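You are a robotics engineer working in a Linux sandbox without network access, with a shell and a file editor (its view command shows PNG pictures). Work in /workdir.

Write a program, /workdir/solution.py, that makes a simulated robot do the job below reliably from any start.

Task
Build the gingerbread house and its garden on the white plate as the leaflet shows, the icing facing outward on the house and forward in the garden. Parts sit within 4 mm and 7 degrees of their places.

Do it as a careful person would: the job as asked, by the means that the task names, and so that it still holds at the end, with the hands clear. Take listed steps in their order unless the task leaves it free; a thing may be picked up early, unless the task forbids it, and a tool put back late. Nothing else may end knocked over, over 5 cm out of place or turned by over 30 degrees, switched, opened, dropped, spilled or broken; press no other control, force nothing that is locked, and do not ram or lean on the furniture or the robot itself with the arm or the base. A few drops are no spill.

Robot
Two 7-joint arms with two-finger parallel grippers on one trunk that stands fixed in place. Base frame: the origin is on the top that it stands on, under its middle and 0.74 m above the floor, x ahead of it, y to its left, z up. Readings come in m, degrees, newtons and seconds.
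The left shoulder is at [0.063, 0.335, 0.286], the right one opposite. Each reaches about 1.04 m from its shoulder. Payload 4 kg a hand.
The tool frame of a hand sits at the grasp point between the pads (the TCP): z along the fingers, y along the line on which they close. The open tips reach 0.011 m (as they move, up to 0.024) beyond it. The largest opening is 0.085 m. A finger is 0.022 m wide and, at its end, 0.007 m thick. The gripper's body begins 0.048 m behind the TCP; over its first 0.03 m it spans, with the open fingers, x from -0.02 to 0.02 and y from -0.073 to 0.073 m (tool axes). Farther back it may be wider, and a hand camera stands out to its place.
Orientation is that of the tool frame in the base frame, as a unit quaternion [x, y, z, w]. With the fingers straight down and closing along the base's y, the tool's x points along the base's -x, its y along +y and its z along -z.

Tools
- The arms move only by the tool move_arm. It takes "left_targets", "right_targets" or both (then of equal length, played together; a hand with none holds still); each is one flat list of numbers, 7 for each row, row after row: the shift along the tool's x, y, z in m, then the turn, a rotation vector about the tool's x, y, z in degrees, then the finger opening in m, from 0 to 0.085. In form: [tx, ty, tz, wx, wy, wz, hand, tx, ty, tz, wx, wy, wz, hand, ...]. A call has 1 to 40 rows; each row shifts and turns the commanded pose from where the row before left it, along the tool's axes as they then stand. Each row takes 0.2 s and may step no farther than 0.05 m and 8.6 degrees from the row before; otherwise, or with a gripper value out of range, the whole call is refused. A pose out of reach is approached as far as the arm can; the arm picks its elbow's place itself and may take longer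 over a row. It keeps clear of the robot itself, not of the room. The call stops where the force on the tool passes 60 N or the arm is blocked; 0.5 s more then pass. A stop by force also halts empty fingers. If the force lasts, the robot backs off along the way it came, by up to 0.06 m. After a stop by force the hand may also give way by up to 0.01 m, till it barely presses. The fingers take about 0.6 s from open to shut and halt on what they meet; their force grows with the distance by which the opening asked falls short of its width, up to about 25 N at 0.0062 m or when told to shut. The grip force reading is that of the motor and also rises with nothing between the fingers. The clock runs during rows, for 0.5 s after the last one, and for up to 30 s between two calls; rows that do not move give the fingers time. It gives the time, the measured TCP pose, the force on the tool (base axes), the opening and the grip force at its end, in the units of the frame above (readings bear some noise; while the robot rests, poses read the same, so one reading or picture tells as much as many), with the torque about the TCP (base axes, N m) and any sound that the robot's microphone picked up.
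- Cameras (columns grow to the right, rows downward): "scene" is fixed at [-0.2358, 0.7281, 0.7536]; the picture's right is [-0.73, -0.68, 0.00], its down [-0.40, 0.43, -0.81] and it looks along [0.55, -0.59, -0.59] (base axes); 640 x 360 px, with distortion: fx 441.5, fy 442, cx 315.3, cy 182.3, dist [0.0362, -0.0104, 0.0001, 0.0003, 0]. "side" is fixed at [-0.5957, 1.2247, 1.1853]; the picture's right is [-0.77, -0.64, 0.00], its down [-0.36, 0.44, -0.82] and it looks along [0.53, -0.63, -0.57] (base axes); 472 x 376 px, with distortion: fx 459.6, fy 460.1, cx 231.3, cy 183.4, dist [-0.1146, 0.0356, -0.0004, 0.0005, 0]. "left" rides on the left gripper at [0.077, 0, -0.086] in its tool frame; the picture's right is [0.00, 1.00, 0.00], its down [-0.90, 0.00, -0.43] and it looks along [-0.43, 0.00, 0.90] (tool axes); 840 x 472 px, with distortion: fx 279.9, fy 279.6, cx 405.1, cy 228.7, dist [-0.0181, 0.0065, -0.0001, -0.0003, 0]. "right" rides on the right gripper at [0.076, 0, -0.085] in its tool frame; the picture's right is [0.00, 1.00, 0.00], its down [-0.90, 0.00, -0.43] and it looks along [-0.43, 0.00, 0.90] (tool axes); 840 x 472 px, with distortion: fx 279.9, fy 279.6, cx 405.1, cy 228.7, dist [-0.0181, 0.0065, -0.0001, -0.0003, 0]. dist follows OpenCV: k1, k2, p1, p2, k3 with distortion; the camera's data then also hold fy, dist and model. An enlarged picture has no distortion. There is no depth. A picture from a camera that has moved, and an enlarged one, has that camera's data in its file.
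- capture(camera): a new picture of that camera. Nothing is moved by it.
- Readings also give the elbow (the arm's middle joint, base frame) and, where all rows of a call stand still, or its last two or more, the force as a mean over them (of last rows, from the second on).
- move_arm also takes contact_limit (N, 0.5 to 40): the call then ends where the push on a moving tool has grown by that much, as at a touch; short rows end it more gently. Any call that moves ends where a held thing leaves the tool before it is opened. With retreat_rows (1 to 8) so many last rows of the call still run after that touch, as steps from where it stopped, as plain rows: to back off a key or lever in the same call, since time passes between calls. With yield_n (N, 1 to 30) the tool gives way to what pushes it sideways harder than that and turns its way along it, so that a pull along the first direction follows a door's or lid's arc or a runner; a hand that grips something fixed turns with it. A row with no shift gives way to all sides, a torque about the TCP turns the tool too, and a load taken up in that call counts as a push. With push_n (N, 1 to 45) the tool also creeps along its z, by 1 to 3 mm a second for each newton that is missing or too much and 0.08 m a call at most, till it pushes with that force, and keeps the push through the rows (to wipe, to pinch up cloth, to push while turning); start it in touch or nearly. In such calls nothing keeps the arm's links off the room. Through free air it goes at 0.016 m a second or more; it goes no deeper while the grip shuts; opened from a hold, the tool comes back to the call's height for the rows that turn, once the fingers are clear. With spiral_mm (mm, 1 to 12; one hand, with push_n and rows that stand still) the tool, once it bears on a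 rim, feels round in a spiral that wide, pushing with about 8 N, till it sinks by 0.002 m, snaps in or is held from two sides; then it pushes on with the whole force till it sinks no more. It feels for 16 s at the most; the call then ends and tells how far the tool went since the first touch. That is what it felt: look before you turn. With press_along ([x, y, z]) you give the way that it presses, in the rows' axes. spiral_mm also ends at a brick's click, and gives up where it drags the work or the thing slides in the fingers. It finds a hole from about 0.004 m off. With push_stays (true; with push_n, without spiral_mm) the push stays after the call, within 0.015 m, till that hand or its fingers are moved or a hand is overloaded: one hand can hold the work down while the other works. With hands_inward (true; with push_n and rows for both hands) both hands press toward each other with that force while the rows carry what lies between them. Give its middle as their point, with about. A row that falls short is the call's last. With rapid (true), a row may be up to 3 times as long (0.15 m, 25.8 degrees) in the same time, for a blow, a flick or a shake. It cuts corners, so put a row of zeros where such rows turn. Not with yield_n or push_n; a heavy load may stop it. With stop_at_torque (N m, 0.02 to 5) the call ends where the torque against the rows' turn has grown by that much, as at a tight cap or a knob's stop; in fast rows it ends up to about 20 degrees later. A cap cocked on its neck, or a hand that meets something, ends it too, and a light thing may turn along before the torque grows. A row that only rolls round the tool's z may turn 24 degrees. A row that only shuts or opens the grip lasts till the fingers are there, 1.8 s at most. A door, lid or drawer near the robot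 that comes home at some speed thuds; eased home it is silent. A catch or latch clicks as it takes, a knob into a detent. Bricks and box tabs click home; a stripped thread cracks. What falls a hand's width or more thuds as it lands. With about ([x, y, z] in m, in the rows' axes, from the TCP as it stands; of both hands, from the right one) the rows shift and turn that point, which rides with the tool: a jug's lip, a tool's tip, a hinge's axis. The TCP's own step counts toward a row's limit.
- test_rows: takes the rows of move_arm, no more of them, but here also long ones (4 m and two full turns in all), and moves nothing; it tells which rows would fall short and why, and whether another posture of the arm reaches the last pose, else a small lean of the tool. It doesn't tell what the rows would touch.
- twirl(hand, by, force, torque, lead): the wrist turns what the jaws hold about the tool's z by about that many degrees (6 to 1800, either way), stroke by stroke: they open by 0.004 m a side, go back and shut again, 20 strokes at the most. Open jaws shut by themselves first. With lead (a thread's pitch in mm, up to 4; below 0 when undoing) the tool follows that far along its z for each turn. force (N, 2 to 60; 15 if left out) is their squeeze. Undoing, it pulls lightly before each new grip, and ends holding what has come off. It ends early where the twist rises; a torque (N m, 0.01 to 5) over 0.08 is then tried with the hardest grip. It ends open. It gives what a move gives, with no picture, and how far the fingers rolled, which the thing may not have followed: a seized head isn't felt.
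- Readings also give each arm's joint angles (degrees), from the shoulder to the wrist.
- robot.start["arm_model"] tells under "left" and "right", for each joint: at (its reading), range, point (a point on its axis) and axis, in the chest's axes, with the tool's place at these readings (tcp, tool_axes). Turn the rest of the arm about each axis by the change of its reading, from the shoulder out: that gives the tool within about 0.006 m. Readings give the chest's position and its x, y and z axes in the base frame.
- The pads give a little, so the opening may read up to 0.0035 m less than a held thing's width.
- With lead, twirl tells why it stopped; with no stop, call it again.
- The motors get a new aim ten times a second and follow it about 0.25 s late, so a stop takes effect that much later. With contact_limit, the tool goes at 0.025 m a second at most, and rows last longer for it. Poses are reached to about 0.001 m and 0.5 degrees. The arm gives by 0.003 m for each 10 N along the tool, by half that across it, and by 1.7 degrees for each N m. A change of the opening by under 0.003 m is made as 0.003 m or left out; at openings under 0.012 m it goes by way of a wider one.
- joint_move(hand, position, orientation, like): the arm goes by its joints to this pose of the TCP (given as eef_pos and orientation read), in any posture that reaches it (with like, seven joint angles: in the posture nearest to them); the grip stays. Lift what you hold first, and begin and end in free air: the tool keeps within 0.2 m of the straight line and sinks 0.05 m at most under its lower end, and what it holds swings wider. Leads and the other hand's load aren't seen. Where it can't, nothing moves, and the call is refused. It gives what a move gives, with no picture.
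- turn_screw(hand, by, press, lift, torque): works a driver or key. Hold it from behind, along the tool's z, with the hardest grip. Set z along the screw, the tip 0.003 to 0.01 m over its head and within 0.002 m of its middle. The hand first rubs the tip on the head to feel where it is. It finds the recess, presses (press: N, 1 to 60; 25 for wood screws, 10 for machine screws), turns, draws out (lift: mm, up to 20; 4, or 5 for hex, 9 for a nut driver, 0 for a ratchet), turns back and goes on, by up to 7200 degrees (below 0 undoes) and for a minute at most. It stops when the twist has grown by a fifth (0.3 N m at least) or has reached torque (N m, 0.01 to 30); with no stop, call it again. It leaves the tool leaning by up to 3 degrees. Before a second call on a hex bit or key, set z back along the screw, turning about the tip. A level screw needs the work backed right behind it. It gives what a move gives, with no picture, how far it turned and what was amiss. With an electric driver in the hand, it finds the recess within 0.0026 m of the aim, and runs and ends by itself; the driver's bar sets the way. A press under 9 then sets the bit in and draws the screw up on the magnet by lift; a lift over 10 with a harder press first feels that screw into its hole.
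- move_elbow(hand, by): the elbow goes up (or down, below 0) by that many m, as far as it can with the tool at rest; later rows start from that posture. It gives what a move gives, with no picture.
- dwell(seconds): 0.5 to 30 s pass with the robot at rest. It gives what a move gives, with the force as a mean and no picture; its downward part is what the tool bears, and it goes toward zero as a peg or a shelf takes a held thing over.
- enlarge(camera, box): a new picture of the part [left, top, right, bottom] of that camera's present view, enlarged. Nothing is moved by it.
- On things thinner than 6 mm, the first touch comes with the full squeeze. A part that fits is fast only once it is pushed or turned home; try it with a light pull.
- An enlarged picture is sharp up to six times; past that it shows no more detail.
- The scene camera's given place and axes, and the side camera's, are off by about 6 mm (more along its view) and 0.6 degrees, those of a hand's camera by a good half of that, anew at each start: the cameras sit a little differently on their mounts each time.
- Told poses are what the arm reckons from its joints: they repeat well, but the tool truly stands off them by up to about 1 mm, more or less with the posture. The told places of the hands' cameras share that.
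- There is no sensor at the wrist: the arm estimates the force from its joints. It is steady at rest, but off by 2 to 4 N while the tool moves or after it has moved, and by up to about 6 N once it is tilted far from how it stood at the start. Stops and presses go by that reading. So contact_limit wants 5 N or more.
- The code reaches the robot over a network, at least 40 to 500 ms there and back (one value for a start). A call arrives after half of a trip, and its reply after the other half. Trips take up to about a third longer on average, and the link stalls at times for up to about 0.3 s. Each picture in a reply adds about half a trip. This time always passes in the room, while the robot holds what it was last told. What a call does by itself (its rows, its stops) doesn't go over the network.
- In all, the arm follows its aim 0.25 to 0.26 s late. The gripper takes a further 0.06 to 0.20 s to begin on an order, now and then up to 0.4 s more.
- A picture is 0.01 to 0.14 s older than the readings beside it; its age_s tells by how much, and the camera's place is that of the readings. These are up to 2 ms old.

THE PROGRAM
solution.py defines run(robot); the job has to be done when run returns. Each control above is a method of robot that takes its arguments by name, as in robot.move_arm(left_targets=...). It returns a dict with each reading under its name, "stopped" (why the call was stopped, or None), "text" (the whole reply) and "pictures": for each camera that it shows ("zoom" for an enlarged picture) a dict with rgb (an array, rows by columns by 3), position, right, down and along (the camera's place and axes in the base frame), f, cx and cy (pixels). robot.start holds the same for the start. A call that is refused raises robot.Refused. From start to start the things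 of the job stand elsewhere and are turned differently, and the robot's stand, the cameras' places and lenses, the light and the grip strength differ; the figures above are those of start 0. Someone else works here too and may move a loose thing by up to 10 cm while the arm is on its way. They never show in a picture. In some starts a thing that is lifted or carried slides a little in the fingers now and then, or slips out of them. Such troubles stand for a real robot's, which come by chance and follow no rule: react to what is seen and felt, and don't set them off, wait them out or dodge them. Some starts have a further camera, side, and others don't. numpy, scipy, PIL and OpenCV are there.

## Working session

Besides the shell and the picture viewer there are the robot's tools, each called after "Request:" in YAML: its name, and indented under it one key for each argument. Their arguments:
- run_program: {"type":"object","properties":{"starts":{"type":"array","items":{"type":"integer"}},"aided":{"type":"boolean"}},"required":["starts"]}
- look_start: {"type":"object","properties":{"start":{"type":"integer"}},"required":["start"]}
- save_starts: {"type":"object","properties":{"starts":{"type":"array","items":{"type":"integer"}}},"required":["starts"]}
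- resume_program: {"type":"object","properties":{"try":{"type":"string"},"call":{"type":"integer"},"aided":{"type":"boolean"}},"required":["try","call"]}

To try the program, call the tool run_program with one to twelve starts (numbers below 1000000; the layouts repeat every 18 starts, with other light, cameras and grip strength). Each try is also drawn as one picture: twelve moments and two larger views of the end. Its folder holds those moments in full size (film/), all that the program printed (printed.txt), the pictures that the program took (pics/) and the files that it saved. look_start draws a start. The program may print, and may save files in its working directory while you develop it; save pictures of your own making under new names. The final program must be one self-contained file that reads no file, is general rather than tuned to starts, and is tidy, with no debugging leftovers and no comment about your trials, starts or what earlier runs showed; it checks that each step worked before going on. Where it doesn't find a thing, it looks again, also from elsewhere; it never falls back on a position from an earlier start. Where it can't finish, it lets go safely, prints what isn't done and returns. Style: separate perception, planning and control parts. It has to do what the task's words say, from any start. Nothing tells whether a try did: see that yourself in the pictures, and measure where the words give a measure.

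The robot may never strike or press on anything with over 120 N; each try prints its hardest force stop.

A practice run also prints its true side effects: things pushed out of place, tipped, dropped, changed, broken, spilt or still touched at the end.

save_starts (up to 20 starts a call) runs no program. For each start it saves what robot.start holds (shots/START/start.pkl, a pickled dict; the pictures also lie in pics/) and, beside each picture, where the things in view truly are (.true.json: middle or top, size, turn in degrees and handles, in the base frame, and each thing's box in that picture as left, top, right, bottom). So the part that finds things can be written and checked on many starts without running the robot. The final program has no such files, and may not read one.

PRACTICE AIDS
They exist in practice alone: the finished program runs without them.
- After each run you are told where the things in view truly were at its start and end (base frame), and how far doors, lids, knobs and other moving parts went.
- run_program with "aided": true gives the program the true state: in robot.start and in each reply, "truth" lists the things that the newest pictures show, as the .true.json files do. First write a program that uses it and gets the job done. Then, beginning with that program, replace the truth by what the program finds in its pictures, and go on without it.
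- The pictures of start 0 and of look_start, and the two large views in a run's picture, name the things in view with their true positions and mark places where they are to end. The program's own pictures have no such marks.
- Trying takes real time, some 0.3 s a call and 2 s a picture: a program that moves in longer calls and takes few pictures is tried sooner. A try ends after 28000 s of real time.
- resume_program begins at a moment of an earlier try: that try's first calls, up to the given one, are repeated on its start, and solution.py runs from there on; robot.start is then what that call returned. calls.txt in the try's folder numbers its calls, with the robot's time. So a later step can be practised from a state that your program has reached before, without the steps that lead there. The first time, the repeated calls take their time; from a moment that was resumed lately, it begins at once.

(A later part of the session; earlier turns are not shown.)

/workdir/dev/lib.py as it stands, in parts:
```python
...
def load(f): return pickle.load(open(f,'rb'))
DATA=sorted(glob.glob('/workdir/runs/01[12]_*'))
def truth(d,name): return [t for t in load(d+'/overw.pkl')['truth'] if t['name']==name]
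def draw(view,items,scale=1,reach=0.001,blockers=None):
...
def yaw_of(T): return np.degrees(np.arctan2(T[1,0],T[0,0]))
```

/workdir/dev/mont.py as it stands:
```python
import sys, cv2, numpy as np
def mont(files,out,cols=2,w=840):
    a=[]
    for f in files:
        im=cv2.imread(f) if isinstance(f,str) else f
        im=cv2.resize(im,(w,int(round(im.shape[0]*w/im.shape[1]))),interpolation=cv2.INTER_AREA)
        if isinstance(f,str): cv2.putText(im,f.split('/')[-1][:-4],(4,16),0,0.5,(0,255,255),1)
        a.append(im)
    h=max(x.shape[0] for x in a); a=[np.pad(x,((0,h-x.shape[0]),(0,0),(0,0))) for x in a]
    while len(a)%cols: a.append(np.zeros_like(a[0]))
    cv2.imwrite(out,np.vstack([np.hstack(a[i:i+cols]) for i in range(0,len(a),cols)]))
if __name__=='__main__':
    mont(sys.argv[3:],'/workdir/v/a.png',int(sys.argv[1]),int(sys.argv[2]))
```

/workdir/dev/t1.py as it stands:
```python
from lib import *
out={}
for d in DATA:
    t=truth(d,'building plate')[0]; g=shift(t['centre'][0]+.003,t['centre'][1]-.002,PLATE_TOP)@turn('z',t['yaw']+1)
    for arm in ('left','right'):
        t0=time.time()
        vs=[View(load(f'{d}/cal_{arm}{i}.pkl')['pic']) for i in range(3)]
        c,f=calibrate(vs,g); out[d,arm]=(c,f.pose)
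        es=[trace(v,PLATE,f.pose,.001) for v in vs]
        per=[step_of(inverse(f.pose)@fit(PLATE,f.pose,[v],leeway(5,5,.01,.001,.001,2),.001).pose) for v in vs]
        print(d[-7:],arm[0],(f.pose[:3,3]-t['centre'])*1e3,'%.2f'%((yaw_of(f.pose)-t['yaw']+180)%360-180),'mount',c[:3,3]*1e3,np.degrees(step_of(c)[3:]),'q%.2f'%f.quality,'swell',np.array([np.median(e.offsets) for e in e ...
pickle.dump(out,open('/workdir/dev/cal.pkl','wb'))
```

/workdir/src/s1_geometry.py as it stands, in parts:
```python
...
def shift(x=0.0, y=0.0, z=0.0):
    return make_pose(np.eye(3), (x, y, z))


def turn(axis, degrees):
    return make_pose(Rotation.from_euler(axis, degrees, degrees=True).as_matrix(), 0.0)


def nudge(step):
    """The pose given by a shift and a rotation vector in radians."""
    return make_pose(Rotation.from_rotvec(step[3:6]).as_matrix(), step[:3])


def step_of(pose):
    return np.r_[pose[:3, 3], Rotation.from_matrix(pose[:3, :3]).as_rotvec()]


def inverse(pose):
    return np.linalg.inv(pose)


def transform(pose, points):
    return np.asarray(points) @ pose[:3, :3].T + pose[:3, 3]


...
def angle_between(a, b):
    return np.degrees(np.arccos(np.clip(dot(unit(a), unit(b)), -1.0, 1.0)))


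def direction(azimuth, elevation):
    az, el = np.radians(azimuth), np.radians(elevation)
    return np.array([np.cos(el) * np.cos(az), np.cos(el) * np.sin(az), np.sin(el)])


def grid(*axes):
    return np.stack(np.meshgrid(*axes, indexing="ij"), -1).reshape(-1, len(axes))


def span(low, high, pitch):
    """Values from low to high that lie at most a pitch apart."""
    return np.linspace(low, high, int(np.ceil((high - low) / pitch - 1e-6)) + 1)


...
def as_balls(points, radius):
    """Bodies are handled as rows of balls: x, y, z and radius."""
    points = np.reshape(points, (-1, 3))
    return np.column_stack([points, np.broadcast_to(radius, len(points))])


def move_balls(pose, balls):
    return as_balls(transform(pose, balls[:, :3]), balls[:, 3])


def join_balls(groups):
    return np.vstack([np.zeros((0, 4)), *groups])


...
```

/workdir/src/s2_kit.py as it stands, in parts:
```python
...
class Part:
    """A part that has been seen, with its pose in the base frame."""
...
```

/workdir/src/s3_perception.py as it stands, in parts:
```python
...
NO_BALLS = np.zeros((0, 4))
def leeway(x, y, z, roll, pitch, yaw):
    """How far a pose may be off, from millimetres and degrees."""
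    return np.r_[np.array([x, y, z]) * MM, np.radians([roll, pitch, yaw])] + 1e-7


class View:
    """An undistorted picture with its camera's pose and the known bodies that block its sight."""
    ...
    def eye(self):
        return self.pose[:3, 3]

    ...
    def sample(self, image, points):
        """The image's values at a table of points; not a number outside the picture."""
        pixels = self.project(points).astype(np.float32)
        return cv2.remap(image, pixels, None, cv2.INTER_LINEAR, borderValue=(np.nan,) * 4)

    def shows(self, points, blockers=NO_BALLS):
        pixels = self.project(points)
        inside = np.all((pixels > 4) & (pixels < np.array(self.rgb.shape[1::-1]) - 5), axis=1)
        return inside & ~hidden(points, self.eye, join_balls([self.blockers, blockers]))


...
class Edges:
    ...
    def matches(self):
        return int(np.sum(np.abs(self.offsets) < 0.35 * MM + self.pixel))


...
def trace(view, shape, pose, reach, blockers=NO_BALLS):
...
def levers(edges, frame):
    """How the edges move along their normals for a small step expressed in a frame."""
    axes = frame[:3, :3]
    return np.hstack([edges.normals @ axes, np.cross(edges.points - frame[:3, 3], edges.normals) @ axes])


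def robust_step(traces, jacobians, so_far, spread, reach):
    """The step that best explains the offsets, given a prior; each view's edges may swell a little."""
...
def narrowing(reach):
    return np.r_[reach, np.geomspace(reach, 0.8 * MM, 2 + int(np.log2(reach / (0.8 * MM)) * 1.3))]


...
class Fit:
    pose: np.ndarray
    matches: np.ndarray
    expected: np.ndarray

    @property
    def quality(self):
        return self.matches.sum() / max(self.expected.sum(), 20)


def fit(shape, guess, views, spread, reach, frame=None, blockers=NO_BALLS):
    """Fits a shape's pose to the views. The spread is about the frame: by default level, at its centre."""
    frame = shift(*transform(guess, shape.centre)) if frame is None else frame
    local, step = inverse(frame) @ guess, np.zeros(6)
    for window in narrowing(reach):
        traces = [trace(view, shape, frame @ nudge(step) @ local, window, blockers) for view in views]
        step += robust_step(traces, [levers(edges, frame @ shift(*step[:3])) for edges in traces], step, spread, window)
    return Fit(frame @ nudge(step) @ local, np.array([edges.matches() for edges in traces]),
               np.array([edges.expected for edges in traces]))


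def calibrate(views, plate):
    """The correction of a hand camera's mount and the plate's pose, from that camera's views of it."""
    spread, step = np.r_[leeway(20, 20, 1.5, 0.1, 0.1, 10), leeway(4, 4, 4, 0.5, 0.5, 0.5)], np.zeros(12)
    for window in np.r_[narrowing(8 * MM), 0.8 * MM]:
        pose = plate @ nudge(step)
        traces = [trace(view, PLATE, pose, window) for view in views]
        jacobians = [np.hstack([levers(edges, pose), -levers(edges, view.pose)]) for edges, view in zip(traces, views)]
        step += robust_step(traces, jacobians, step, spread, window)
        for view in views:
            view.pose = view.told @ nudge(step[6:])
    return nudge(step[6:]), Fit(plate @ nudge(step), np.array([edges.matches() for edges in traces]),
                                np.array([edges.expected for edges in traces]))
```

```bash
cd /workdir/src; python3 - <<'E'
s=open('s3_perception.py').read()
i=s.index('def calibrate')
s=s[:i]+'''def calibrate(views, plate):
    """The correction of a hand camera's mount and the plate's pose, from that camera's views of it."""
    arm_error = leeway(0.3, 0.3, 0.3, 0.05, 0.05, 0.05)
    spread = np.r_[leeway(20, 20, 0.6, 0.05, 0.05, 10), leeway(4, 4, 5, 0.4, 0.4, 0.4), np.tile(arm_error, len(views))]
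    step = np.zeros(len(spread))
    for window in np.r_[narrowing(8 * MM), 0.8 * MM]:
        pose = plate @ nudge(step)
        traces = [trace(view, PLATE, pose, window) for view in views]
        jacobians = [np.hstack([levers(edges, pose), -levers(edges, view.pose), np.kron(own, -levers(edges, view.pose))])
                     for edges, view, own in zip(traces, views, np.eye(len(views)))]
        step += robust_step(traces, jacobians, step, spread, window)
        for view, own_error in zip(views, step[12:].reshape(-1, 6)):
            view.pose = view.told @ nudge(step[6:12] + own_error)
    return nudge(step[6:12]), Fit(plate @ nudge(step), traces)


# ---- Searching for things ----

def find_plate(view, around):
    """The plate's pose from its pattern of dark slots, anywhere within 0.4 m of a point."""
    pitch = 2.5 * MM
    xs, ys = (middle + np.arange(-160, 161) * pitch for middle in around[:2])
    above = view.sample(view.maps["white"], grid(xs, ys, [PLATE_TOP]).reshape(len(xs), len(ys), 3))
    above = cv2.GaussianBlur(np.log(np.nan_to_num(above, nan=np.nanmedian(above)) + 20), (0, 0), 0.8)
    inner, outer = (PLATE.rim[::2] + side * 3.5 * MM * PLATE.rim_normals[::2] for side in (-1, 1))
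    peaks = []
    for yaw in range(0, 360, 3):
        kernel = np.zeros((141, 141), np.float32)
        for points, weight in ((inner, 1), (outer, -1)):
            cells = np.round(transform(turn("z", yaw), points) / pitch).astype(int) + 70
            np.add.at(kernel, (cells[:, 0], cells[:, 1]), weight)
        score = cv2.filter2D(above, -1, kernel, borderType=cv2.BORDER_REPLICATE)
        i, j = np.unravel_index(np.argmax(score), score.shape)
        peaks.append((score[i, j], shift(xs[i], ys[j], PLATE_TOP) @ turn("z", yaw)))
    guesses = [pose for _, pose in sorted(peaks, key=lambda peak: -peak[0])[:6]]
    fits = [fit(PLATE, guess, [view], leeway(20, 20, 6, 0.5, 0.5, 5), 6 * MM) for guess in guesses]
    return max(fits, key=lambda found: found.quality)


class Hull:
    """Level slices of the space over the table, marked where all views show a colour."""
    PITCH, RISE, CELLS = 2 * MM, 3 * MM, 171
    SEEN_AS = {"biscuit": "solid", "stick": "pale"}

    def __init__(self, views, around):
        self.views, self.slices = views, {}
        self.xs, self.ys = (middle + np.arange(-self.CELLS, self.CELLS + 1) * self.PITCH for middle in around[:2])

    def slice(self, colour, height):
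        key = self.SEEN_AS.get(colour, colour), round(height / self.RISE)
        if key not in self.slices:
            points = grid(self.xs, self.ys, [key[1] * self.RISE]).reshape(len(self.xs), len(self.ys), 3)
            seen = np.array([view.sample(view.maps[key[0]], points) for view in self.views])
            least = np.sort(seen, axis=0)[:2]
            self.slices[key] = np.nan_to_num(0.75 * least[0] + 0.25 * least[1])
        return self.slices[key]

    def candidates(self, shape, rest, count):
        """The poses, each a resting pose turned and shifted over the table, that suit the slices best."""
        probes = probes_of(shape, rest)
        anchor = probes[0][1]
        marked = self.slice(probes[0][0], anchor[2]) > 0.6
        cells = np.argwhere(marked[40:-40, 40:-40]) + 40
        yaws = np.arange(0, 360 if shape in LOLLIPOPS or shape.foot and rest[2, 2] < 0.5 else 180, 5)
        turns = np.array([turn("z", yaw)[:2, :2] for yaw in yaws])
        score = np.zeros((len(cells), len(yaws)), np.float32)
        for colour, point, weight in probes:
            offset = np.round(turns @ (point - anchor)[:2] / self.PITCH).astype(int)
            score += weight * self.slice(colour, point[2])[cells[:, :1] + offset[:, 0], cells[:, 1:] + offset[:, 1]]
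        poses = []
        while len(poses) < count and score.size and score.max() > 0.35:
            i, j = np.unravel_index(np.argmax(score), score.shape)
            where = shift(self.xs[cells[i, 0]], self.ys[cells[i, 1]])
            poses.append(where @ turn("z", yaws[j]) @ shift(-anchor[0], -anchor[1]) @ rest)
            score[np.linalg.norm(cells - cells[i], axis=1) * self.PITCH < 22 * MM] = 0
        return poses


def probes_of(shape, rest):
    """Weighted points that should, or should not, show a colour; the first is the most central."""
    probes = []
    floor = TRAY_FLOOR + HOLDER_HEIGHT if rest[2, 2] > 0.9 else -1.0
    around = np.array([direction(azimuth, 0) for azimuth in range(0, 360, 45)])
    for solid in shape.solids:
        balls = move_balls(rest, solid.balls())
        balls = balls[balls[:, 2] > floor]
        inner = balls[np.argsort(np.linalg.norm(balls[:, :3] - balls[:, :3].mean(0), axis=1)), :3]
        outer = (inner[:, None] + (balls[0, 3] + 6 * MM) * around).reshape(-1, 3)
        outer = outer[cKDTree(inner).query(outer)[0] > balls[0, 3] + 5 * MM]
        for points, weight in ((inner, 1.0), (outer, -0.7)):
            points = points[np.linspace(0, len(points) - 1, min(len(points), 50)).astype(int)]
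            probes += [(solid.colour, point, weight / len(points) / len(shape.solids)) for point in points]
    return probes


def resting_poses(shape):
    """The ways in which a part stands or lies on its tray."""
    on_tray = shift(z=TRAY_FLOOR)
    if shape is ROOF:
        return [on_tray @ shift(z=SKIN) @ turn("x", -90)]
    if shape is CANDY:
        return [shift(z=21 * MM)]
    if shape in LOLLIPOPS:
        return [on_tray, on_tray @ shift(z=2.7 * MM) @ turn("y", 81.5)]
    return [on_tray]


def holder_balls(part):
    """The holder that an upright part stands in."""
    length, width = part.shape.foot + 1.5 * MM, 4.5 * MM
    points = grid(span(-length, length, 4 * MM), [-width, width], [3 * MM, HOLDER_HEIGHT - 3 * MM])
    return move_balls(part.pose, as_balls(points, 3.5 * MM))


def own_holder(part):
    return holder_balls(part) if part.pose[2, 2] > 0.9 and part.shape not in (ROOF, CANDY) else NO_BALLS


def refit(part, views, others, reach=6 * MM):
    """Fits a part that is at rest near its known pose."""
    blockers = join_balls([other.balls for other in others] + [own_holder(part)])
    return fit(part.shape, part.pose, views, leeway(8, 8, 1.2, 0.7, 0.7, 8), reach, blockers=blockers)


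def face_colours(part, views, others, side):
    """The shares of a biscuit's face that are iced, red and yellow; None if no view shows it well."""
    points = transform(part.pose, part.shape.solids[0].face(3 * MM, 2 * MM) + [0, side * SKIN, 0])
    blockers = join_balls([other.balls for other in others] + [own_holder(part)])
    samples = []
    for view in views:
        seen = view.shows(points, blockers)
        if seen.mean() > 0.4 and angle_between(view.eye - part.centre, side * part.pose[:3, 1]) < 76:
            brown, red, yellow = (view.sample(view.maps[name], points[None, seen]) for name in ("brown", "red", "yellow"))
            samples.append([np.mean(brown < 0.4), np.mean(red > 0.6), np.mean(yellow > 0.6)])
    return np.mean(samples, axis=0) if samples else None


def identify(part, views, others):
    """Turns a biscuit's frame so that its icing is toward -y and tells the gables apart, if the views allow."""
    front, back = (face_colours(part, views, others, side) for side in (-1, 1))
    iced = [0.04 if face is None else face[0] for face in (front, back)]
    if abs(iced[0] - iced[1]) < 0.02:
        return None
    pose, face = (part.pose, front) if iced[0] > iced[1] else (part.pose @ turn("z", 180), back)
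    if part.shape not in (WINDOW_GABLE, DOOR_GABLE):
        return Part(part.shape, pose)
    if face is None or abs(face[1] - face[2]) < 0.015:
        return None
    return Part(DOOR_GABLE if face[1] > face[2] else WINDOW_GABLE, pose)


def find_parts(views, around, wanted, known=()):
    """The parts of the wanted shapes that the views show, apart from those already known."""
    hull, proposals = Hull(views, around), []
    for shape in dict.fromkeys(WINDOW_GABLE if shape is DOOR_GABLE else shape for shape in wanted):
        for rest in resting_poses(shape):
            for pose in hull.candidates(shape, rest, 6):
                found = refit(Part(shape, pose), views, known)
                proposals.append((found.quality, Part(shape, found.pose)))
    parts = []
    for quality, part in sorted(proposals, key=lambda proposal: -proposal[0]):
        others = [*known, *parts]
        if quality > 0.3 and not any(overlap(part, other) for other in others):
            found = refit(part, views, others, 2 * MM)
            if found.quality > 0.5:
                parts.append(Part(part.shape, found.pose))
                parts[-1].quality = found.quality
    return parts


def overlap(part, other):
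    return np.mean(cKDTree(other.balls[:, :3]).query(part.balls[:, :3])[0] < 5 * MM) > 0.15


'''
s=s.replace('''    pose: np.ndarray
    matches: np.ndarray
    expected: np.ndarray

    @property
    def quality(self):
        return self.matches.sum() / max(self.expected.sum(), 20)
''','''    pose: np.ndarray
    traces: list

    @property
    def quality(self):
        """The share of the silhouette in sight that lies on an edge."""
        return sum(edges.matches() for edges in self.traces) / max(sum(edges.expected for edges in self.traces), 20)
''').replace('''    return Fit(frame @ nudge(step) @ local, np.array([edges.matches() for edges in traces]),
               np.array([edges.expected for edges in traces]))''','''    return Fit(frame @ nudge(step) @ local, traces)''')
open('s3_perception.py','w').write(s)
E
cd ../dev; python3 t1.py | awk 'NR%4==1'; cat > t2.py <<'E'
from lib import *
cal=load('cal.pkl')
NM={'window gable':'window gable','door gable':'door gable','side wall':'side wall biscuit','tree':'biscuit tree','gingerbread man':'gingerbread man','fence':'biscuit fence','roof':'roof biscuit','candy stick':'candy stick','red lollipop':'red lollipop','yellow lollipop':'yellow lollipop'}
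ALL=[p.shape for s in LEAFLET for p in s]
for d in [DATA[int(a)] for a in sys.argv[1:]] or DATA:
    t0=time.time(); c=cal[d,'left'][0]
    f=find_plate(View(load(d+'/over.pkl')['pic']),(0.28,0)); e=step_of(inverse(cal[d,'left'][1])@f.pose)
    line='%s plate q%.2f e%.0f %.1f %.1fs|'%(d[-7:],f.quality,np.linalg.norm(e[:3])*1e3,np.degrees(e[5]),time.time()-t0)
    ims=[]
    for arm,ar in (('left',(.31,.3)),('right',(.31,-.35))):
        vs=[View(load(f'{d}/sur_{arm}{i}.pkl')['pic'],cal[d,arm][0]) for i in range(3)]
        parts=find_parts(vs,ar,ALL)
        for p in parts:
            q=p.quality; o=[x for x in parts if x is not p]
            if p.shape in UPRIGHT_BISCUITS:
                p2=identify(p,vs,o)
                if p2 is None: line+=' NOID'+str([face_colours(p,vs,o,s) for s in (-1,1)])
                else: p=p2
            c=p.centre if p.shape not in LOLLIPOPS else transform(p.pose,[0,0,.0365])
            t=min(truth(d,NM[p.shape.name]),key=lambda t:np.linalg.norm(c-t['centre']))
            e=np.linalg.norm((c-t['centre'])[:2])*1e3; dy=(yaw_of(p.pose)-t['yaw']+180)%360-180
            line+=' %s%d/%.0f'%(p.shape.name[:2],q*100,e)+('(yaw%.0f)'%dy if abs(dy)>2 and p.shape in UPRIGHT_BISCUITS else '')
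        line+=' n%d|'%len(parts)
        ims+=[draw(v,[(p.shape,p.pose) for p in parts]) for v in vs]
    print(line,'%.0fs'%(time.time()-t0),flush=True)
    mont(ims,'/workdir/v/a.png',2,840)
E
python3 t2.py
```

```text
start18 l [-0.18  0.55  8.05] -0.54 mount [ 1.96 -2.45  1.04] [0.34 0.26 0.08] q1.00 swell [0.05 0.03 0.07] per 0.00 0.01 0.3s
start20 l [-0.22 -0.33  7.99] -0.41 mount [ 0.93 -2.79 -3.69] [0.02 0.06 0.02] q1.00 swell [0.11 0.08 0.11] per 0.00 0.00 0.3s
start23 l [-0.23 -0.71  7.95] 0.16 mount [-1.76  1.55 -5.53] [-0.17 -0.14  0.07] q1.00 swell [0.18 0.15 0.17] per 0.00 0.00 0.3s
start25 l [-1.41  0.2   8.13] -0.20 mount [-3.16 -1.01  7.16] [-0.01 -0.25 -0.01] q1.00 swell [0.14 0.1  0.12] per 0.00 0.01 0.2s
_start3 l [ 0.73 -0.64  8.07] -0.43 mount [-3.18  0.86  5.59] [ 0.   -0.07  0.11] q0.99 swell [0.23 0.21 0.21] per 0.00 0.00 0.3s
start28 l [-0.51  0.11  7.95] -0.09 mount [-0.32 -1.79 -7.87] [0.26 0.12 0.04] q1.00 swell [0.17 0.14 0.17] per 0.00 0.01 0.3s
start30 l [ 1.04 -0.21  8.01] -0.58 mount [-3.98  0.23  0.28] [-0.08  0.13  0.28] q1.00 swell [0.06 0.04 0.04] per 0.00 0.00 0.2s
start32 l [0.49 0.23 8.01] -0.12 mount [-0.36  1.6   5.58] [ 0.43 -0.17  0.08] q1.00 swell [0.16 0.13 0.14] per 0.00 0.00 0.2s
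start34 l [0.64 0.05 8.03] 0.00 mount [ 0.95 -1.08 -1.28] [-0.04  0.12  0.12] q1.00 swell [0.04 0.04 0.04] per 0.01 0.00 0.3s
start18 plate q1.00 e6 -0.0 0.8s| ro97/1 ro93/1 si91/1 si91/1 do84/2 wi82/2 n6| fe98/1 re98/1 fe96/1 ye93/1 gi89/1 tr82/0 tr75/0 ca73/1 n8| 8sTraceback (most recent call last):
  File "/workdir/dev/t2.py", line 12, in <module>
    parts=find_parts(vs,ar,ALL)
  File "/workdir/dev/../src/s3_perception.py", line 336, in find_parts
    for pose in hull.candidates(shape, rest, 6):
                ~~~~~~~~~~~~~~~^^^^^^^^^^^^^^^^
  File "/workdir/dev/../src/s3_perception.py", line 248, in candidates
    score += weight * self.slice(colour, point[2])[cells[:, :1] + offset[:, 0], cells[:, 1:] + offset[:, 1]]
                      ~~~~~~~~~~~~~~~~~~~~~~~~~~~~^^^^^^^^^^^^^^^^^^^^^^^^^^^^^^^^^^^^^^^^^^^^^^^^^^^^^^^^^^
IndexError: index 343 is out of bounds for axis 0 with size 343
```

```bash
cd /workdir/src; sed -i 's/marked\[40:-40, 40:-40\]) + 40/marked[46:-46, 46:-46]) + 46/' s3_perception.py; cd ../dev; python3 t2.py
```

```text
start18 plate q1.00 e6 -0.0 0.8s| ro97/1 ro93/1 si91/1 si91/1 do84/2 wi82/2 n6| fe98/1 re98/1 fe96/1 ye93/1 gi89/1 tr82/0 tr75/0 ca73/1 n8| 8s
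start19 plate q1.00 e7 -0.1 0.7s| si92/2 si90/1 ro87/1 ro83/1 wi76/2 do78/3 n6| fe95/2 fe92/2 re91/2 ye86/1 gi87/1 tr70/2 tr71/2 ca69/2 n8| 8s
start20 plate q1.00 e5 0.0 0.8s| ro96/1 si91/1 si91/1 ro87/1 do79/2 wi77/2 n6| fe96/1 fe94/1 ye93/1 gi91/3 re98/1 tr78/3 tr75/2 ca73/1 n8| 9s
start22 plate q1.00 e5 0.1 0.8s| si94/2 si91/2 ro90/0 ro84/1 do80/3 wi82/2 ca50/867 n7| fe98/1 fe96/2 re97/1 ye92/1 gi91/1 tr83/2 tr81/2 ca72/1 n8| 7s
start23 plate q1.00 e7 0.1 0.7s| ro96/1 si96/1 ro95/1 si91/1 wi80/2 do79/2 n6| ye93/2 re91/3 fe92/3 gi92/3 fe91/3 ca71/2 tr66/4 tr74/3 n8| 8s
start24 plate q1.00 e1 -0.1 0.6s| si97/1 si93/1 ro90/1 ro85/1 do83/2 wi82/2 n6| fe96/1 fe97/2 gi90/1 ye88/1 tr80/2 re88/0 tr73/1 ca66/1 n8| 9s
start25 plate q1.00 e8 0.1 0.6s| ro93/2 ro93/1 si92/1 si96/1 do78/1 wi80/1 n6| fe94/2 fe96/3 re93/1 ye92/1 gi86/1 tr77/1 tr76/0 ca67/1 n8| 8s
start26 plate q1.00 e6 0.0 0.7s| ro99/0 si96/0 si93/0 ro87/0 do81/2 wi80/2 ca52/890 n7| re99/1 fe97/1 fe98/1 ye91/1 gi91/1 tr81/1 tr81/1 ca69/0 n8| 8s
_start3 plate q1.00 e6 0.1 0.8s| ro98/0 si96/1 ro94/1 si89/1(yaw-180) wi79/2 do82/2 n6| fe94/1 re91/1 ye90/1 fe84/2 gi74/1 ca68/2 tr67/1(yaw2) tr60/1(yaw2) n8| 8s
start27 plate q1.00 e8 -0.1 0.7s| ro99/1 si95/1 NOID[array([0.03, 0.  , 0.  ]), None] si94/1(yaw180) ro92/1 do82/2 wi80/2 n6| re100/2 fe98/3 fe94/3 gi93/1 ye90/1 tr79/1 tr79/1 ca72/1 n8| 8s
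start28 plate q1.00 e9 0.0 0.7s| ro95/1 ro93/1 si93/1 si90/1(yaw180) do77/2 wi81/2 n6| re97/2 fe96/2 fe94/1 gi88/0 ye87/1 tr82/2 tr82/2 ca68/1 n8| 8s
start29 plate q1.00 e5 0.2 0.8s| si96/1 NOID[array([0.03, 0.  , 0.  ]), None] si90/1(yaw180) ro88/0 ro86/0 do81/2 wi78/2 n6| re96/1 fe96/1 gi92/1 ye91/2 tr86/2 fe99/1 tr84/2 ca67/2 n8| 8s
start30 plate q1.00 e2 0.2 0.7s| si96/2 si93/2 ro89/1 ro85/1 wi76/2 do81/3 n6| fe98/1 fe96/0 re94/1 gi92/1 ye91/1 tr81/2 tr77/2 ca70/1 n8| 9s
start31 plate q1.00 e8 0.0 0.6s| ro97/1 si96/2 NOID[array([0.03, 0.  , 0.  ]), None] si93/2(yaw-179) ro92/1 do77/1 wi80/2 n6| fe96/1 fe95/0 re92/1 ye91/1 gi87/1 tr78/2 ca73/1 tr68/2 n8| 8s
start32 plate q1.00 e4 0.2 0.7s| si99/1 si93/1 ro88/1 ro88/1 wi79/2 do78/2 n6| fe95/1 ye89/1 fe96/2 gi88/2 re81/0 tr79/2 tr75/2 ca66/3 n8| 7s
start33 plate q1.00 e6 -0.2 0.7s| ro98/1 ro98/1 si97/1 si97/1 do81/2 wi80/2 n6| re94/1 ye91/1 fe93/1 fe90/1 gi83/3 tr71/2 ca66/1 tr64/2 n8| 7s
start34 plate q1.00 e3 0.1 0.7s| ro99/1 ro95/1 si93/1 si92/1 do80/2 wi80/2 n6| fe95/0 re90/2 fe91/1 ye89/2 gi78/1 tr72/3 tr71/2 ca68/2 n8| 8s
start35 plate q1.00 e6 -0.0 0.7s| si93/1 ro91/1 ro89/0 si89/1(yaw180) do82/2 wi83/2 ca51/846 n7| fe97/2 fe93/2 re91/2 ye92/2 gi86/1 tr75/0 tr75/1 ca69/1 n8| 8s
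```

View /workdir/v/a.png

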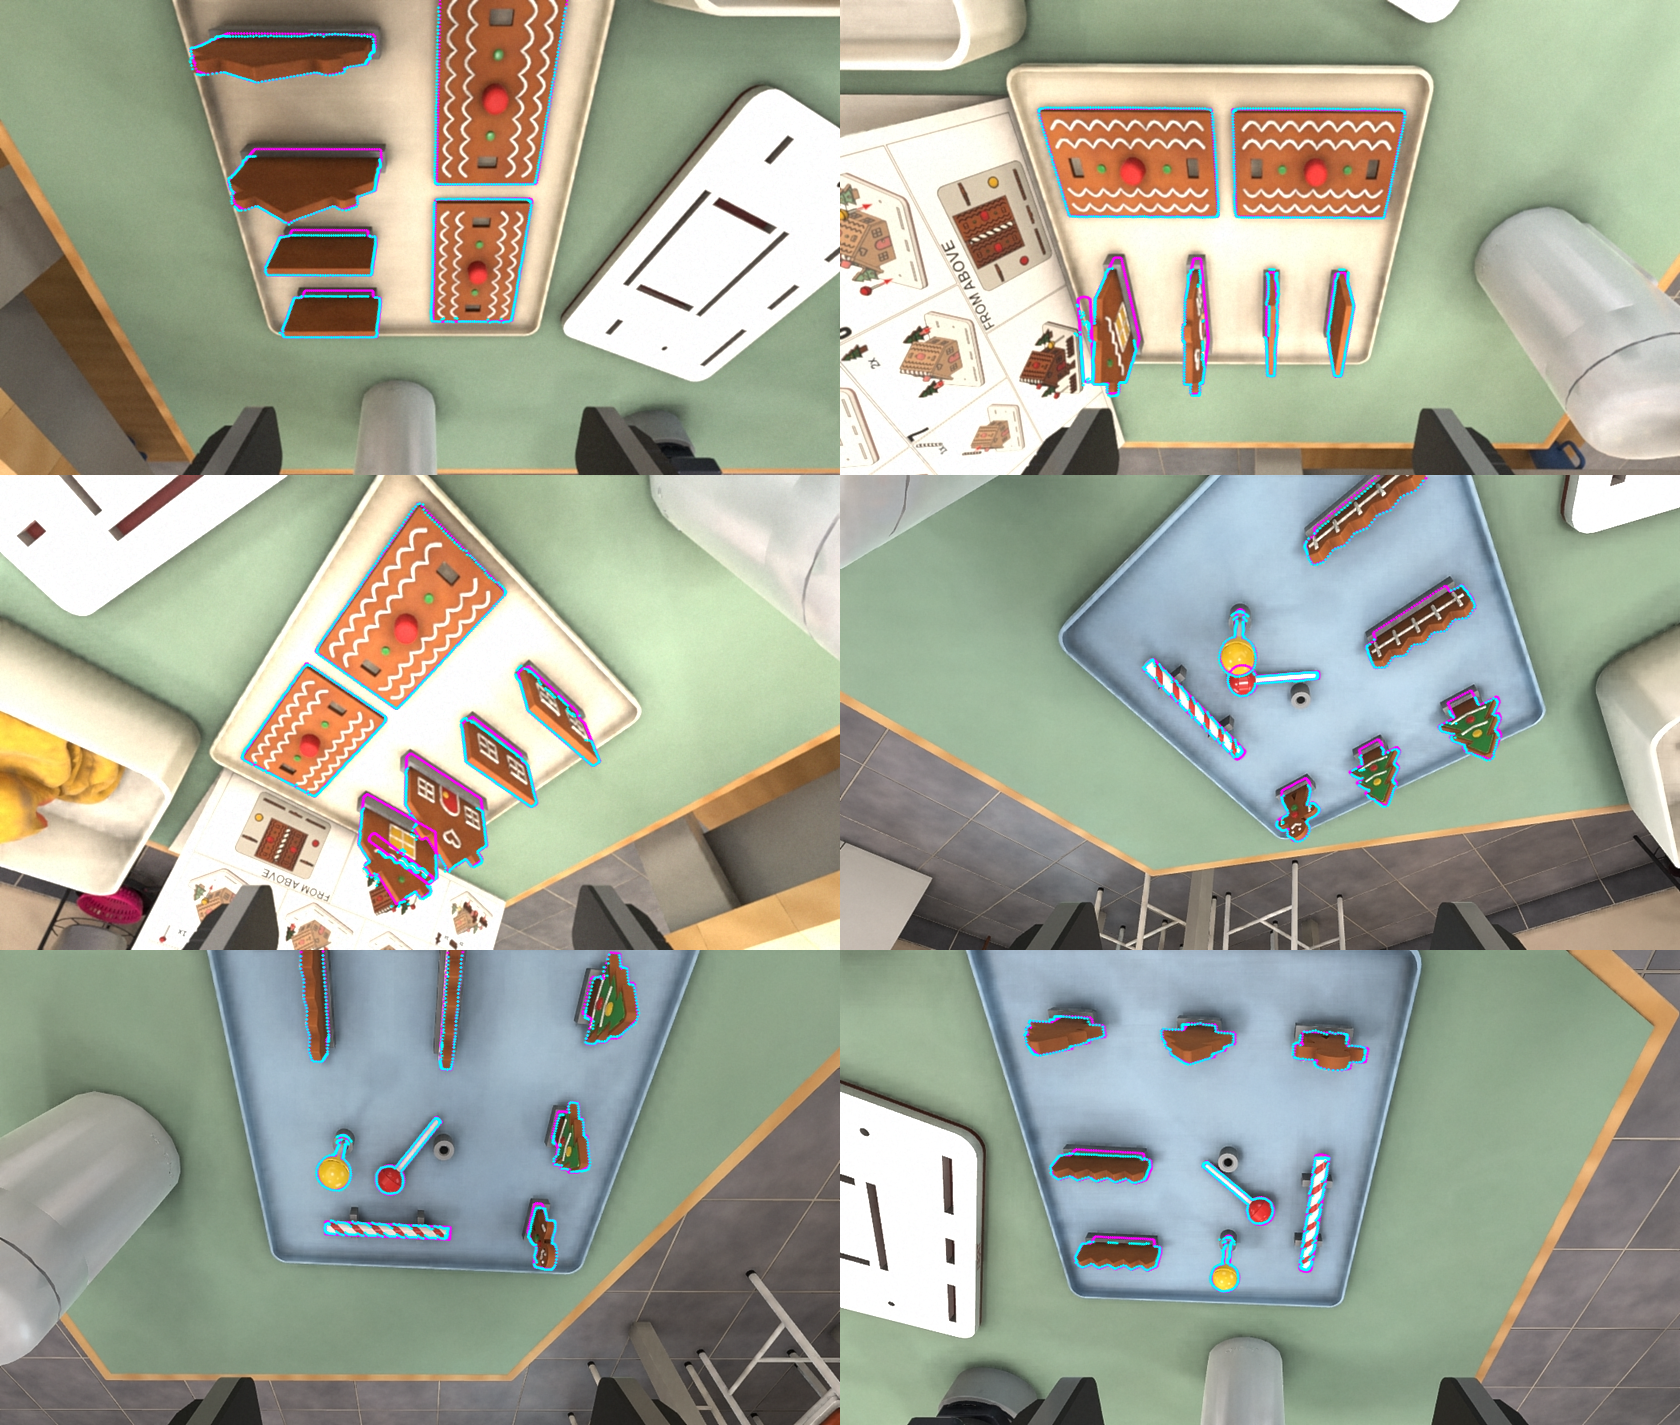

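```bash
cd /workdir; cat dev/e8.py | head -60; grep -v "jm t\| go " runs/010_start2/printed.txt | cut -c1-160 | head -70
```

```text
def T(st,name): return sorted([t for t in st['truth'] if t['name']==name],key=lambda t:-t['centre'][0])
def run(robot):
    import builtins
    f=open('log.txt','w')
    global print
    print=lambda *a: builtins.print(*a,file=f,flush=True)
    L=Arm2(robot,'left',robot.start); R=Arm2(robot,'right',robot.start)
    st0=robot.start
    def creep(A,g,lo,name):
        while True:
            s=robot.move_arm(**{A.n+'_targets':[0,0,0,0,0,0,g+0.005]*2+[0,0,0,0,0,0,g]*2}); A.g=g
            print('## grip',name,round(g*1000,2),s[A.n+'_finger_gap'],s[A.n+'_gripper_force'])
            if s[A.n+'_gripper_force']>2.5: return
            g=max(lo,g-0.00025)
    def raw(A,d,tag,n=1,**kw):
        d=np.array(d)
        s=robot.move_arm(**{A.n+'_targets':([float(v) for v in A.cR.T@d/n]+[0,0,0,A.g])*n},**kw); A.update(s); A.cp=A.cp+d
        print('##',tag,'cmd',np.round(d*1000,2),'err',np.round((A.p-A.cp)*1000,2),'rot',np.round(np.degrees(Rot.from_matrix(A.R@A.cR.T).as_rotvec()),2),'F',s[A.n+'_ft_force'],s['stopped'],s['time'])
    t=T(st0,'side wall biscuit')[0]; c=np.array(t['centre']); Rg=rz(-90)@DOWN; p=np.r_[c[0]+0.0008,c[1],0.069-0.018+0.024]
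    R.jm([0.36,-0.35,0.30],rz(-90)@DOWN)
    L.jm(p+[0,0,0.09],Rg); L.go(p+[0,0,0.06],Rg,0.02); L.go(p,Rg,0.016); creep(L,0.0064,0.0062,'wall'); L.go(p+[0,0,0.03],Rg); L.go(p+[0,0,0.13],Rg)
    Rs=rx(-40)@DOWN; ps=np.array([0.36,0.08,0.25]); L.jm(ps,Rs)
    tg=ps+Rs[:,2]*0.038
    R.jm(*look_pose(tg,0.24,-90,38,lean=-8)); R.shot('wall_face',tg,2.6); pickle.dump((L.p,L.R),open('wall_hold.pkl','wb'))
    L.shot('wall_own',L.p+L.R@[0.02,0,0.03],3.)
    pl=np.array([0.262,-0.007,0.016]); ph=pl+[0.03,0,0.07+0.02]
    R.jm(*look_pose(ph+[0,0,0.06],0.32,-90,15,lean=-15))
    L.jm(ph+[0,0,0.03],DOWN); R.shot('grip_y'); pickle.dump((L.p,L.R),open('grip_y_hold.pkl','wb'))
    L.go(ph+[0,0,0.03],Rg); R.shot('grip_x'); pickle.dump((L.p,L.R),open('grip_x_hold.pkl','wb'))
    L.go(ph,DOWN)
    R.jm(*look_pose(pl+[0.03,0,0.03],0.27,-90,35,lean=-10))
    tgt=ph.copy()
    for i in range(3): raw(L,[0,0,0],'still')
    for d in ([0.3,0,0],[0.3,0,0],[0.3,0,0],[-0.3,0,0],[-0.3,0,0],[-0.3,0,0],[0,0.3,0],[0,0.3,0],[0,0.3,0],[0,-0.3,0],[0,-0.3,0],[0,-0.3,0],[0.1,0.1,0],[0.1,0.1,0],[0.1,0.1,0]): raw(L,np.array(d)/1000,'lat')
    for i in range(6): raw(L,[0,0,-0.001],'down')
    raw(L,[0,0,-0.005],'down5',5); raw(L,[0,0,0.005],'up5',5); raw(L,[0,0,-0.005],'down5',1); raw(L,[0,0,-0.005],'down5',2)
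    R.shot('press0',pl+[0.03,0,0.03],3)
    for i in range(14): raw(L,[0,0,-0.001],'press')
    R.shot('press1',pl+[0.03,0,0.03],3)
    for i in range(3): raw(L,[0.001,0,0],'drag')
    R.shot('press2',pl+[0.03,0,0.03],3)
    L.go(L.cp+[0,0,0.1],DOWN); L.jm([0.36,0.30,0.30],rz(90)@DOWN)
    t=T(st0,'yellow lollipop')[0]; b=np.r_[t['centre'][:2],0.067]
    Rg=ry(30)@rz(180)@DOWN; p=b-Rg[:,2]*0.014
    R.jm(p+[0,0,0.1],Rg); R.go(p+[0,0,0.05],Rg,0.036); R.go(p,Rg); creep(R,0.026,0.02,'lolly'); R.go(p+[0,0,0.1],Rg); R.shot('lolly_own',R.p+R.R@[0.0,0,0.04],2.5)
    Rs=rx(40)@rz(180)@DOWN; ps=np.array([0.36,-0.08,0.25]); R.jm(ps,Rs); tg=ps+Rs[:,2]*0.04
    L.jm(*look_pose(tg,0.22,90,38,lean=-8)); L.shot('lolly_face',tg,3); pickle.dump((R.p,R.R),open('lolly_hold.pkl','wb'))
    t=T(st0,'roof biscuit')[0]; b=np.r_[t['centre'][:2],0.011+0.003+0.022]; Rg=rz(-90)@DOWN
    L.jm(b+[0,0,0.1],Rg); L.go(b+[0,0,0.05],Rg,0.03); L.go(b,Rg); L.shot('roof_pre'); creep(L,0.0195,0.012,'knob'); L.go(b+[0,0,0.1],Rg); L.shot('roof_own')
    L.go(b+[0,0,0.15],rx(-45)@Rg); L.shot('roof_own2'); L.go(b+[0,0,0.15],ry(-45)@Rg); L.shot('roof_own3')
```

```bash
cd /workdir; grep "##" runs/010_start2/log.txt | cut -c1-130; grep -h "##" runs/009_start*/log.txt runs/009_start*/printed.txt 2>/dev/null | cut -c1-100 | head -30
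```

```text
## grip wall 6.4 0.0071 4.0
## still cmd [0 0 0] err [ 0.3  0.2 -0.2] rot [ 0.23  0.11 -0.23] F [0.7, 0.0, -0.2] None 75.5
## still cmd [0 0 0] err [ 0.3  0.2 -0.2] rot [ 0.23  0.11 -0.23] F [0.8, 0.0, -0.2] None 76.3
## still cmd [0 0 0] err [ 0.3  0.2 -0.2] rot [ 0.23  0.11 -0.23] F [0.7, 0.0, -0.2] None 77.2
## lat cmd [0.3 0.  0. ] err [-0.   0.2 -0.2] rot [ 0.23  0.11 -0.23] F [0.8, 0.0, -0.2] None 78.0
## lat cmd [0.3 0.  0. ] err [-0.3  0.2 -0.2] rot [ 0.23  0.11 -0.23] F [0.8, 0.0, -0.3] None 78.9
## lat cmd [0.3 0.  0. ] err [-0.6  0.2 -0.2] rot [ 0.23  0.11 -0.23] F [0.7, -0.1, -0.3] None 79.8
## lat cmd [-0.3  0.   0. ] err [-0.3  0.2 -0.2] rot [ 0.23  0.11 -0.23] F [0.7, 0.0, -0.3] None 80.6
## lat cmd [-0.3  0.   0. ] err [-0.   0.2 -0.2] rot [ 0.23  0.11 -0.23] F [0.7, -0.1, -0.3] None 81.5
## lat cmd [-0.3  0.   0. ] err [ 0.3  0.2 -0.2] rot [ 0.23  0.11 -0.23] F [0.8, -0.1, -0.2] None 82.3
## lat cmd [0.  0.3 0. ] err [ 0.3 -0.1 -0.2] rot [ 0.23  0.11 -0.23] F [0.7, 0.0, -0.2] None 83.2
## lat cmd [0.  0.3 0. ] err [ 0.3 -0.4 -0.2] rot [ 0.23  0.11 -0.23] F [0.8, -0.1, -0.2] None 84.0
## lat cmd [0.  0.3 0. ] err [-0.5 -0.1 -0.5] rot [ 0.23  0.11 -0.23] F [1.2, -0.3, -0.4] None 84.9
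## lat cmd [ 0.  -0.3  0. ] err [-0.4  0.1 -0.4] rot [ 0.23  0.11 -0.23] F [1.1, -0.2, -0.5] None 85.7
## lat cmd [ 0.  -0.3  0. ] err [ 0.2 -0.1 -0.3] rot [ 0.23  0.11 -0.23] F [0.7, 0.7, -0.6] None 86.6
## lat cmd [ 0.  -0.3  0. ] err [ 0.1  0.2 -0.4] rot [ 0.23  0.11 -0.23] F [0.7, 0.7, -0.6] None 87.4
## lat cmd [0.1 0.1 0. ] err [ 0.1  0.1 -0.4] rot [ 0.23  0.11 -0.23] F [0.7, 0.7, -0.7] None 88.3
## lat cmd [0.1 0.1 0. ] err [ 0.   0.  -0.4] rot [ 0.23  0.11 -0.23] F [0.7, 0.6, -0.7] None 89.1
## lat cmd [0.1 0.1 0. ] err [-0.1 -0.1 -0.4] rot [ 0.23  0.11 -0.23] F [0.7, 0.6, -0.7] None 90.0
## down cmd [ 0.  0. -1.] err [-0.2 -0.1  0.6] rot [ 0.23  0.11 -0.23] F [0.7, 0.6, -0.7] None 90.9
## down cmd [ 0.  0. -1.] err [ 0.  -0.1  0.1] rot [ 0.23  0.11 -0.23] F [1.4, 0.9, 0.0] None 91.8
## down cmd [ 0.  0. -1.] err [-0.2 -0.1 -0. ] rot [ 0.23  0.11 -0.23] F [1.4, 0.8, -0.2] None 92.6
## down cmd [ 0.  0. -1.] err [-0.2 -0.1 -0.2] rot [ 0.23  0.11 -0.23] F [1.0, 0.9, 0.1] None 93.5
## down cmd [ 0.  0. -1.] err [-0.1  0.1 -0.1] rot [ 0.23  0.11 -0.23] F [0.9, 0.1, -0.7] None 94.3
## down cmd [ 0.  0. -1.] err [-0.3 -0.1 -0.2] rot [ 0.23  0.11 -0.23] F [0.9, 0.2, -1.1] None 95.2
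## down5 cmd [ 0.  0. -5.] err [-0.2  0.1 -0.3] rot [ 0.23  0.23 -0.23] F [-0.2, 0.2, -0.9] None 96.8
## up5 cmd [0. 0. 5.] err [-0.1  0.1 -0.4] rot [ 0.11  0.11 -0.23] F [0.2, 0.5, -0.2] None 98.5
## down5 cmd [ 0.  0. -5.] err [-0.2  0.1  0. ] rot [ 0.23  0.23 -0.23] F [-0.2, 1.4, -0.9] None 99.4
## down5 cmd [ 0.  0. -5.] err [ 0.  -0.  -0.2] rot [ 0.23  0.11 -0.23] F [0.4, 0.2, -1.0] None 100.4
## press cmd [ 0.  0. -1.] err [-0.3 -0.  -0.1] rot [ 0.23  0.11 -0.23] F [0.1, 0.8, -0.2] None 101.5
## press cmd [ 0.  0. -1.] err [-0.1  0.1 -0.5] rot [ 0.23  0.11 -0.23] F [-0.4, 1.2, 0.7] None 102.4
## press cmd [ 0.  0. -1.] err [-0.2 -0.  -0.4] rot [ 0.23  0.11 -0.23] F [-0.5, 0.9, 0.4] None 103.3
## press cmd [ 0.  0. -1.] err [ 0.  -0.2  0.6] rot [ 0.11  0.11 -0.23] F [-0.8, 1.5, 2.5] None 104.1
## press cmd [ 0.  0. -1.] err [ 0.  -0.1  1.6] rot [ 0.11  0.11 -0.23] F [-0.5, 1.4, 3.0] None 105.0
## press cmd [ 0.  0. -1.] err [ 0.  -0.3  2.4] rot [ 0.11  0.11 -0.23] F [-0.8, 1.6, 5.2] None 105.9
## press cmd [ 0.  0. -1.] err [ 0.3 -0.8  2.4] rot [ 0.11  0.11 -0.23] F [-0.7, 1.5, 5.4] None 106.7
## press cmd [ 0.  0. -1.] err [ 0.2 -0.8  2.5] rot [ 0.23  0.11 -0.23] F [-0.5, 1.5, 5.4] None 107.6
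## press cmd [ 0.  0. -1.] err [ 0.2 -0.5  2.6] rot [ 0.11  0.   -0.23] F [0.9, 1.4, 4.7] None 108.4
## press cmd [ 0.  0. -1.] err [ 0.3 -0.6  2.6] rot [ 0.11  0.   -0.23] F [0.0, 1.9, 4.3] None 109.3
## press cmd [ 0.  0. -1.] err [ 0.1 -0.7  2.6] rot [ 0.11  0.   -0.23] F [1.1, 1.9, 4.2] None 110.1
## press cmd [ 0.  0. -1.] err [-0.1 -0.5  2.9] rot [ 0.    0.   -0.23] F [1.0, 1.8, 3.9] None 111.0
## press cmd [ 0.  0. -1.] err [ 0.1 -0.4  2.8] rot [ 0.11  0.   -0.23] F [-0.3, 1.4, 3.8] None 111.8
## press cmd [ 0.  0. -1.] err [-0.1 -0.5  2.3] rot [ 0.11  0.   -0.23] F [0.7, 1.4, 4.1] None 112.7
## drag cmd [1. 0. 0.] err [-1.1 -0.2  1.8] rot [ 0.11  0.11 -0.23] F [-1.2, 1.4, 3.9] None 113.8
## drag cmd [1. 0. 0.] err [-1.3 -0.8  1.7] rot [ 0.11  0.23 -0.23] F [-1.2, 1.3, 4.0] None 114.6
## drag cmd [1. 0. 0.] err [-0.9 -0.7  1.1] rot [ 0.11  0.23 -0.23] F [-2.3, 0.7, 3.5] None 115.5
## grip lolly 26.0 0.0264 0.0
## grip lolly 25.75 0.0257 0.1
## grip lolly 25.5 0.0257 0.0
## grip lolly 25.25 0.0257 0.1
## grip lolly 25.0 0.0257 0.0
## grip lolly 24.75 0.0245 0.1
## grip lolly 24.5 0.0245 0.0
## grip lolly 24.25 0.0245 0.0
## grip lolly 24.0 0.0236 0.1
## grip lolly 23.75 0.0236 0.1
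## grip lolly 23.5 0.0236 0.0
## grip lolly 23.25 0.0236 0.1
## grip lolly 23.0 0.0232 1.9
## grip lolly 22.75 0.0232 0.8
## grip lolly 22.5 0.0232 2.5
## grip lolly 22.25 0.0232 1.7
## grip lolly 22.0 0.0217 0.1
## grip lolly 21.75 0.022 0.9
## grip lolly 21.5 0.022 0.3
## grip lolly 21.25 0.0217 1.6
## grip lolly 21.0 0.0217 0.8
## grip lolly 20.75 0.0217 2.3
## grip lolly 20.5 0.0217 4.3
## grip knob 19.5 0.0307 40.8
## empty 8.0 L 7.7 0.0 R 7.7 0.1 24.4
## empty 7.5 L 7.1 0.1 R 7.7 0.0 25.8
## empty 7.0 L 6.8 0.1 R 7.7 0.0 27.2
## empty 7.0 L 7.7 0.0 R 6.8 0.1 28.9
## empty 6.5 L 7.1 0.0 R 5.6 0.1 30.4
## empty 6.5 L 6.5 0.2 R 5.6 0.0 31.8
## empty 6.0 L 6.8 0.1 R 5.3 0.2 33.3
## empty 6.0 L 5.9 0.0 R 6.8 0.1 34.8
## empty 5.5 L 6.5 0.0 R 5.9 0.1 36.6
## held 7.5 L 6.8 0.1 R 8.1 0.0 40.1
## held 7.25 L 8.1 0.0 R 8.1 0.1 41.8
## held 7.0 L 6.8 3.7 R 8.1 0.0 43.3
## held 7.0 L 7.7 0.2 R 7.7 0.1 45.1
## held 6.75 L 7.1 0.0 R 7.7 0.0 47.0
## held 6.75 L 6.8 1.7 R 7.1 0.0 48.5
## held 6.5 L 6.8 4.6 R 6.8 0.1 49.9
## held 6.5 L 6.8 5.7 R 6.8 3.5 51.8
## held 6.25 L 7.1 0.0 R 6.8 4.3 53.3
## held 6.25 L 6.8 1.6 R 6.8 5.7 54.9
## held 6.0 L 6.8 4.2 R 6.8 6.2 56.4
## held 6.0 L 6.8 5.1 R 7.1 5.7 58.0
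## held 5.75 L 6.8 5.9 R 7.1 5.4 59.5
## held 5.75 L 6.8 5.9 R 7.1 5.1 61.0
## held 5.5 L 6.8 5.1 R 13.3 37.4 63.3
## held 5.5 L 6.8 6.2 R 4.7 0.0 65.2
## held 5.25 L 7.7 41.9 R 5.9 0.0 66.8
## held 5.0 L 5.3 0.0 R 5.6 0.1 68.2
## held 4.5 L 4.3 0.0 R 5.3 0.0 69.9
## empty 8.0 L 8.3 0.1 R 7.7 0.0 19.6
## empty 7.5 L 6.8 0.1 R 7.1 0.0 21.2
```

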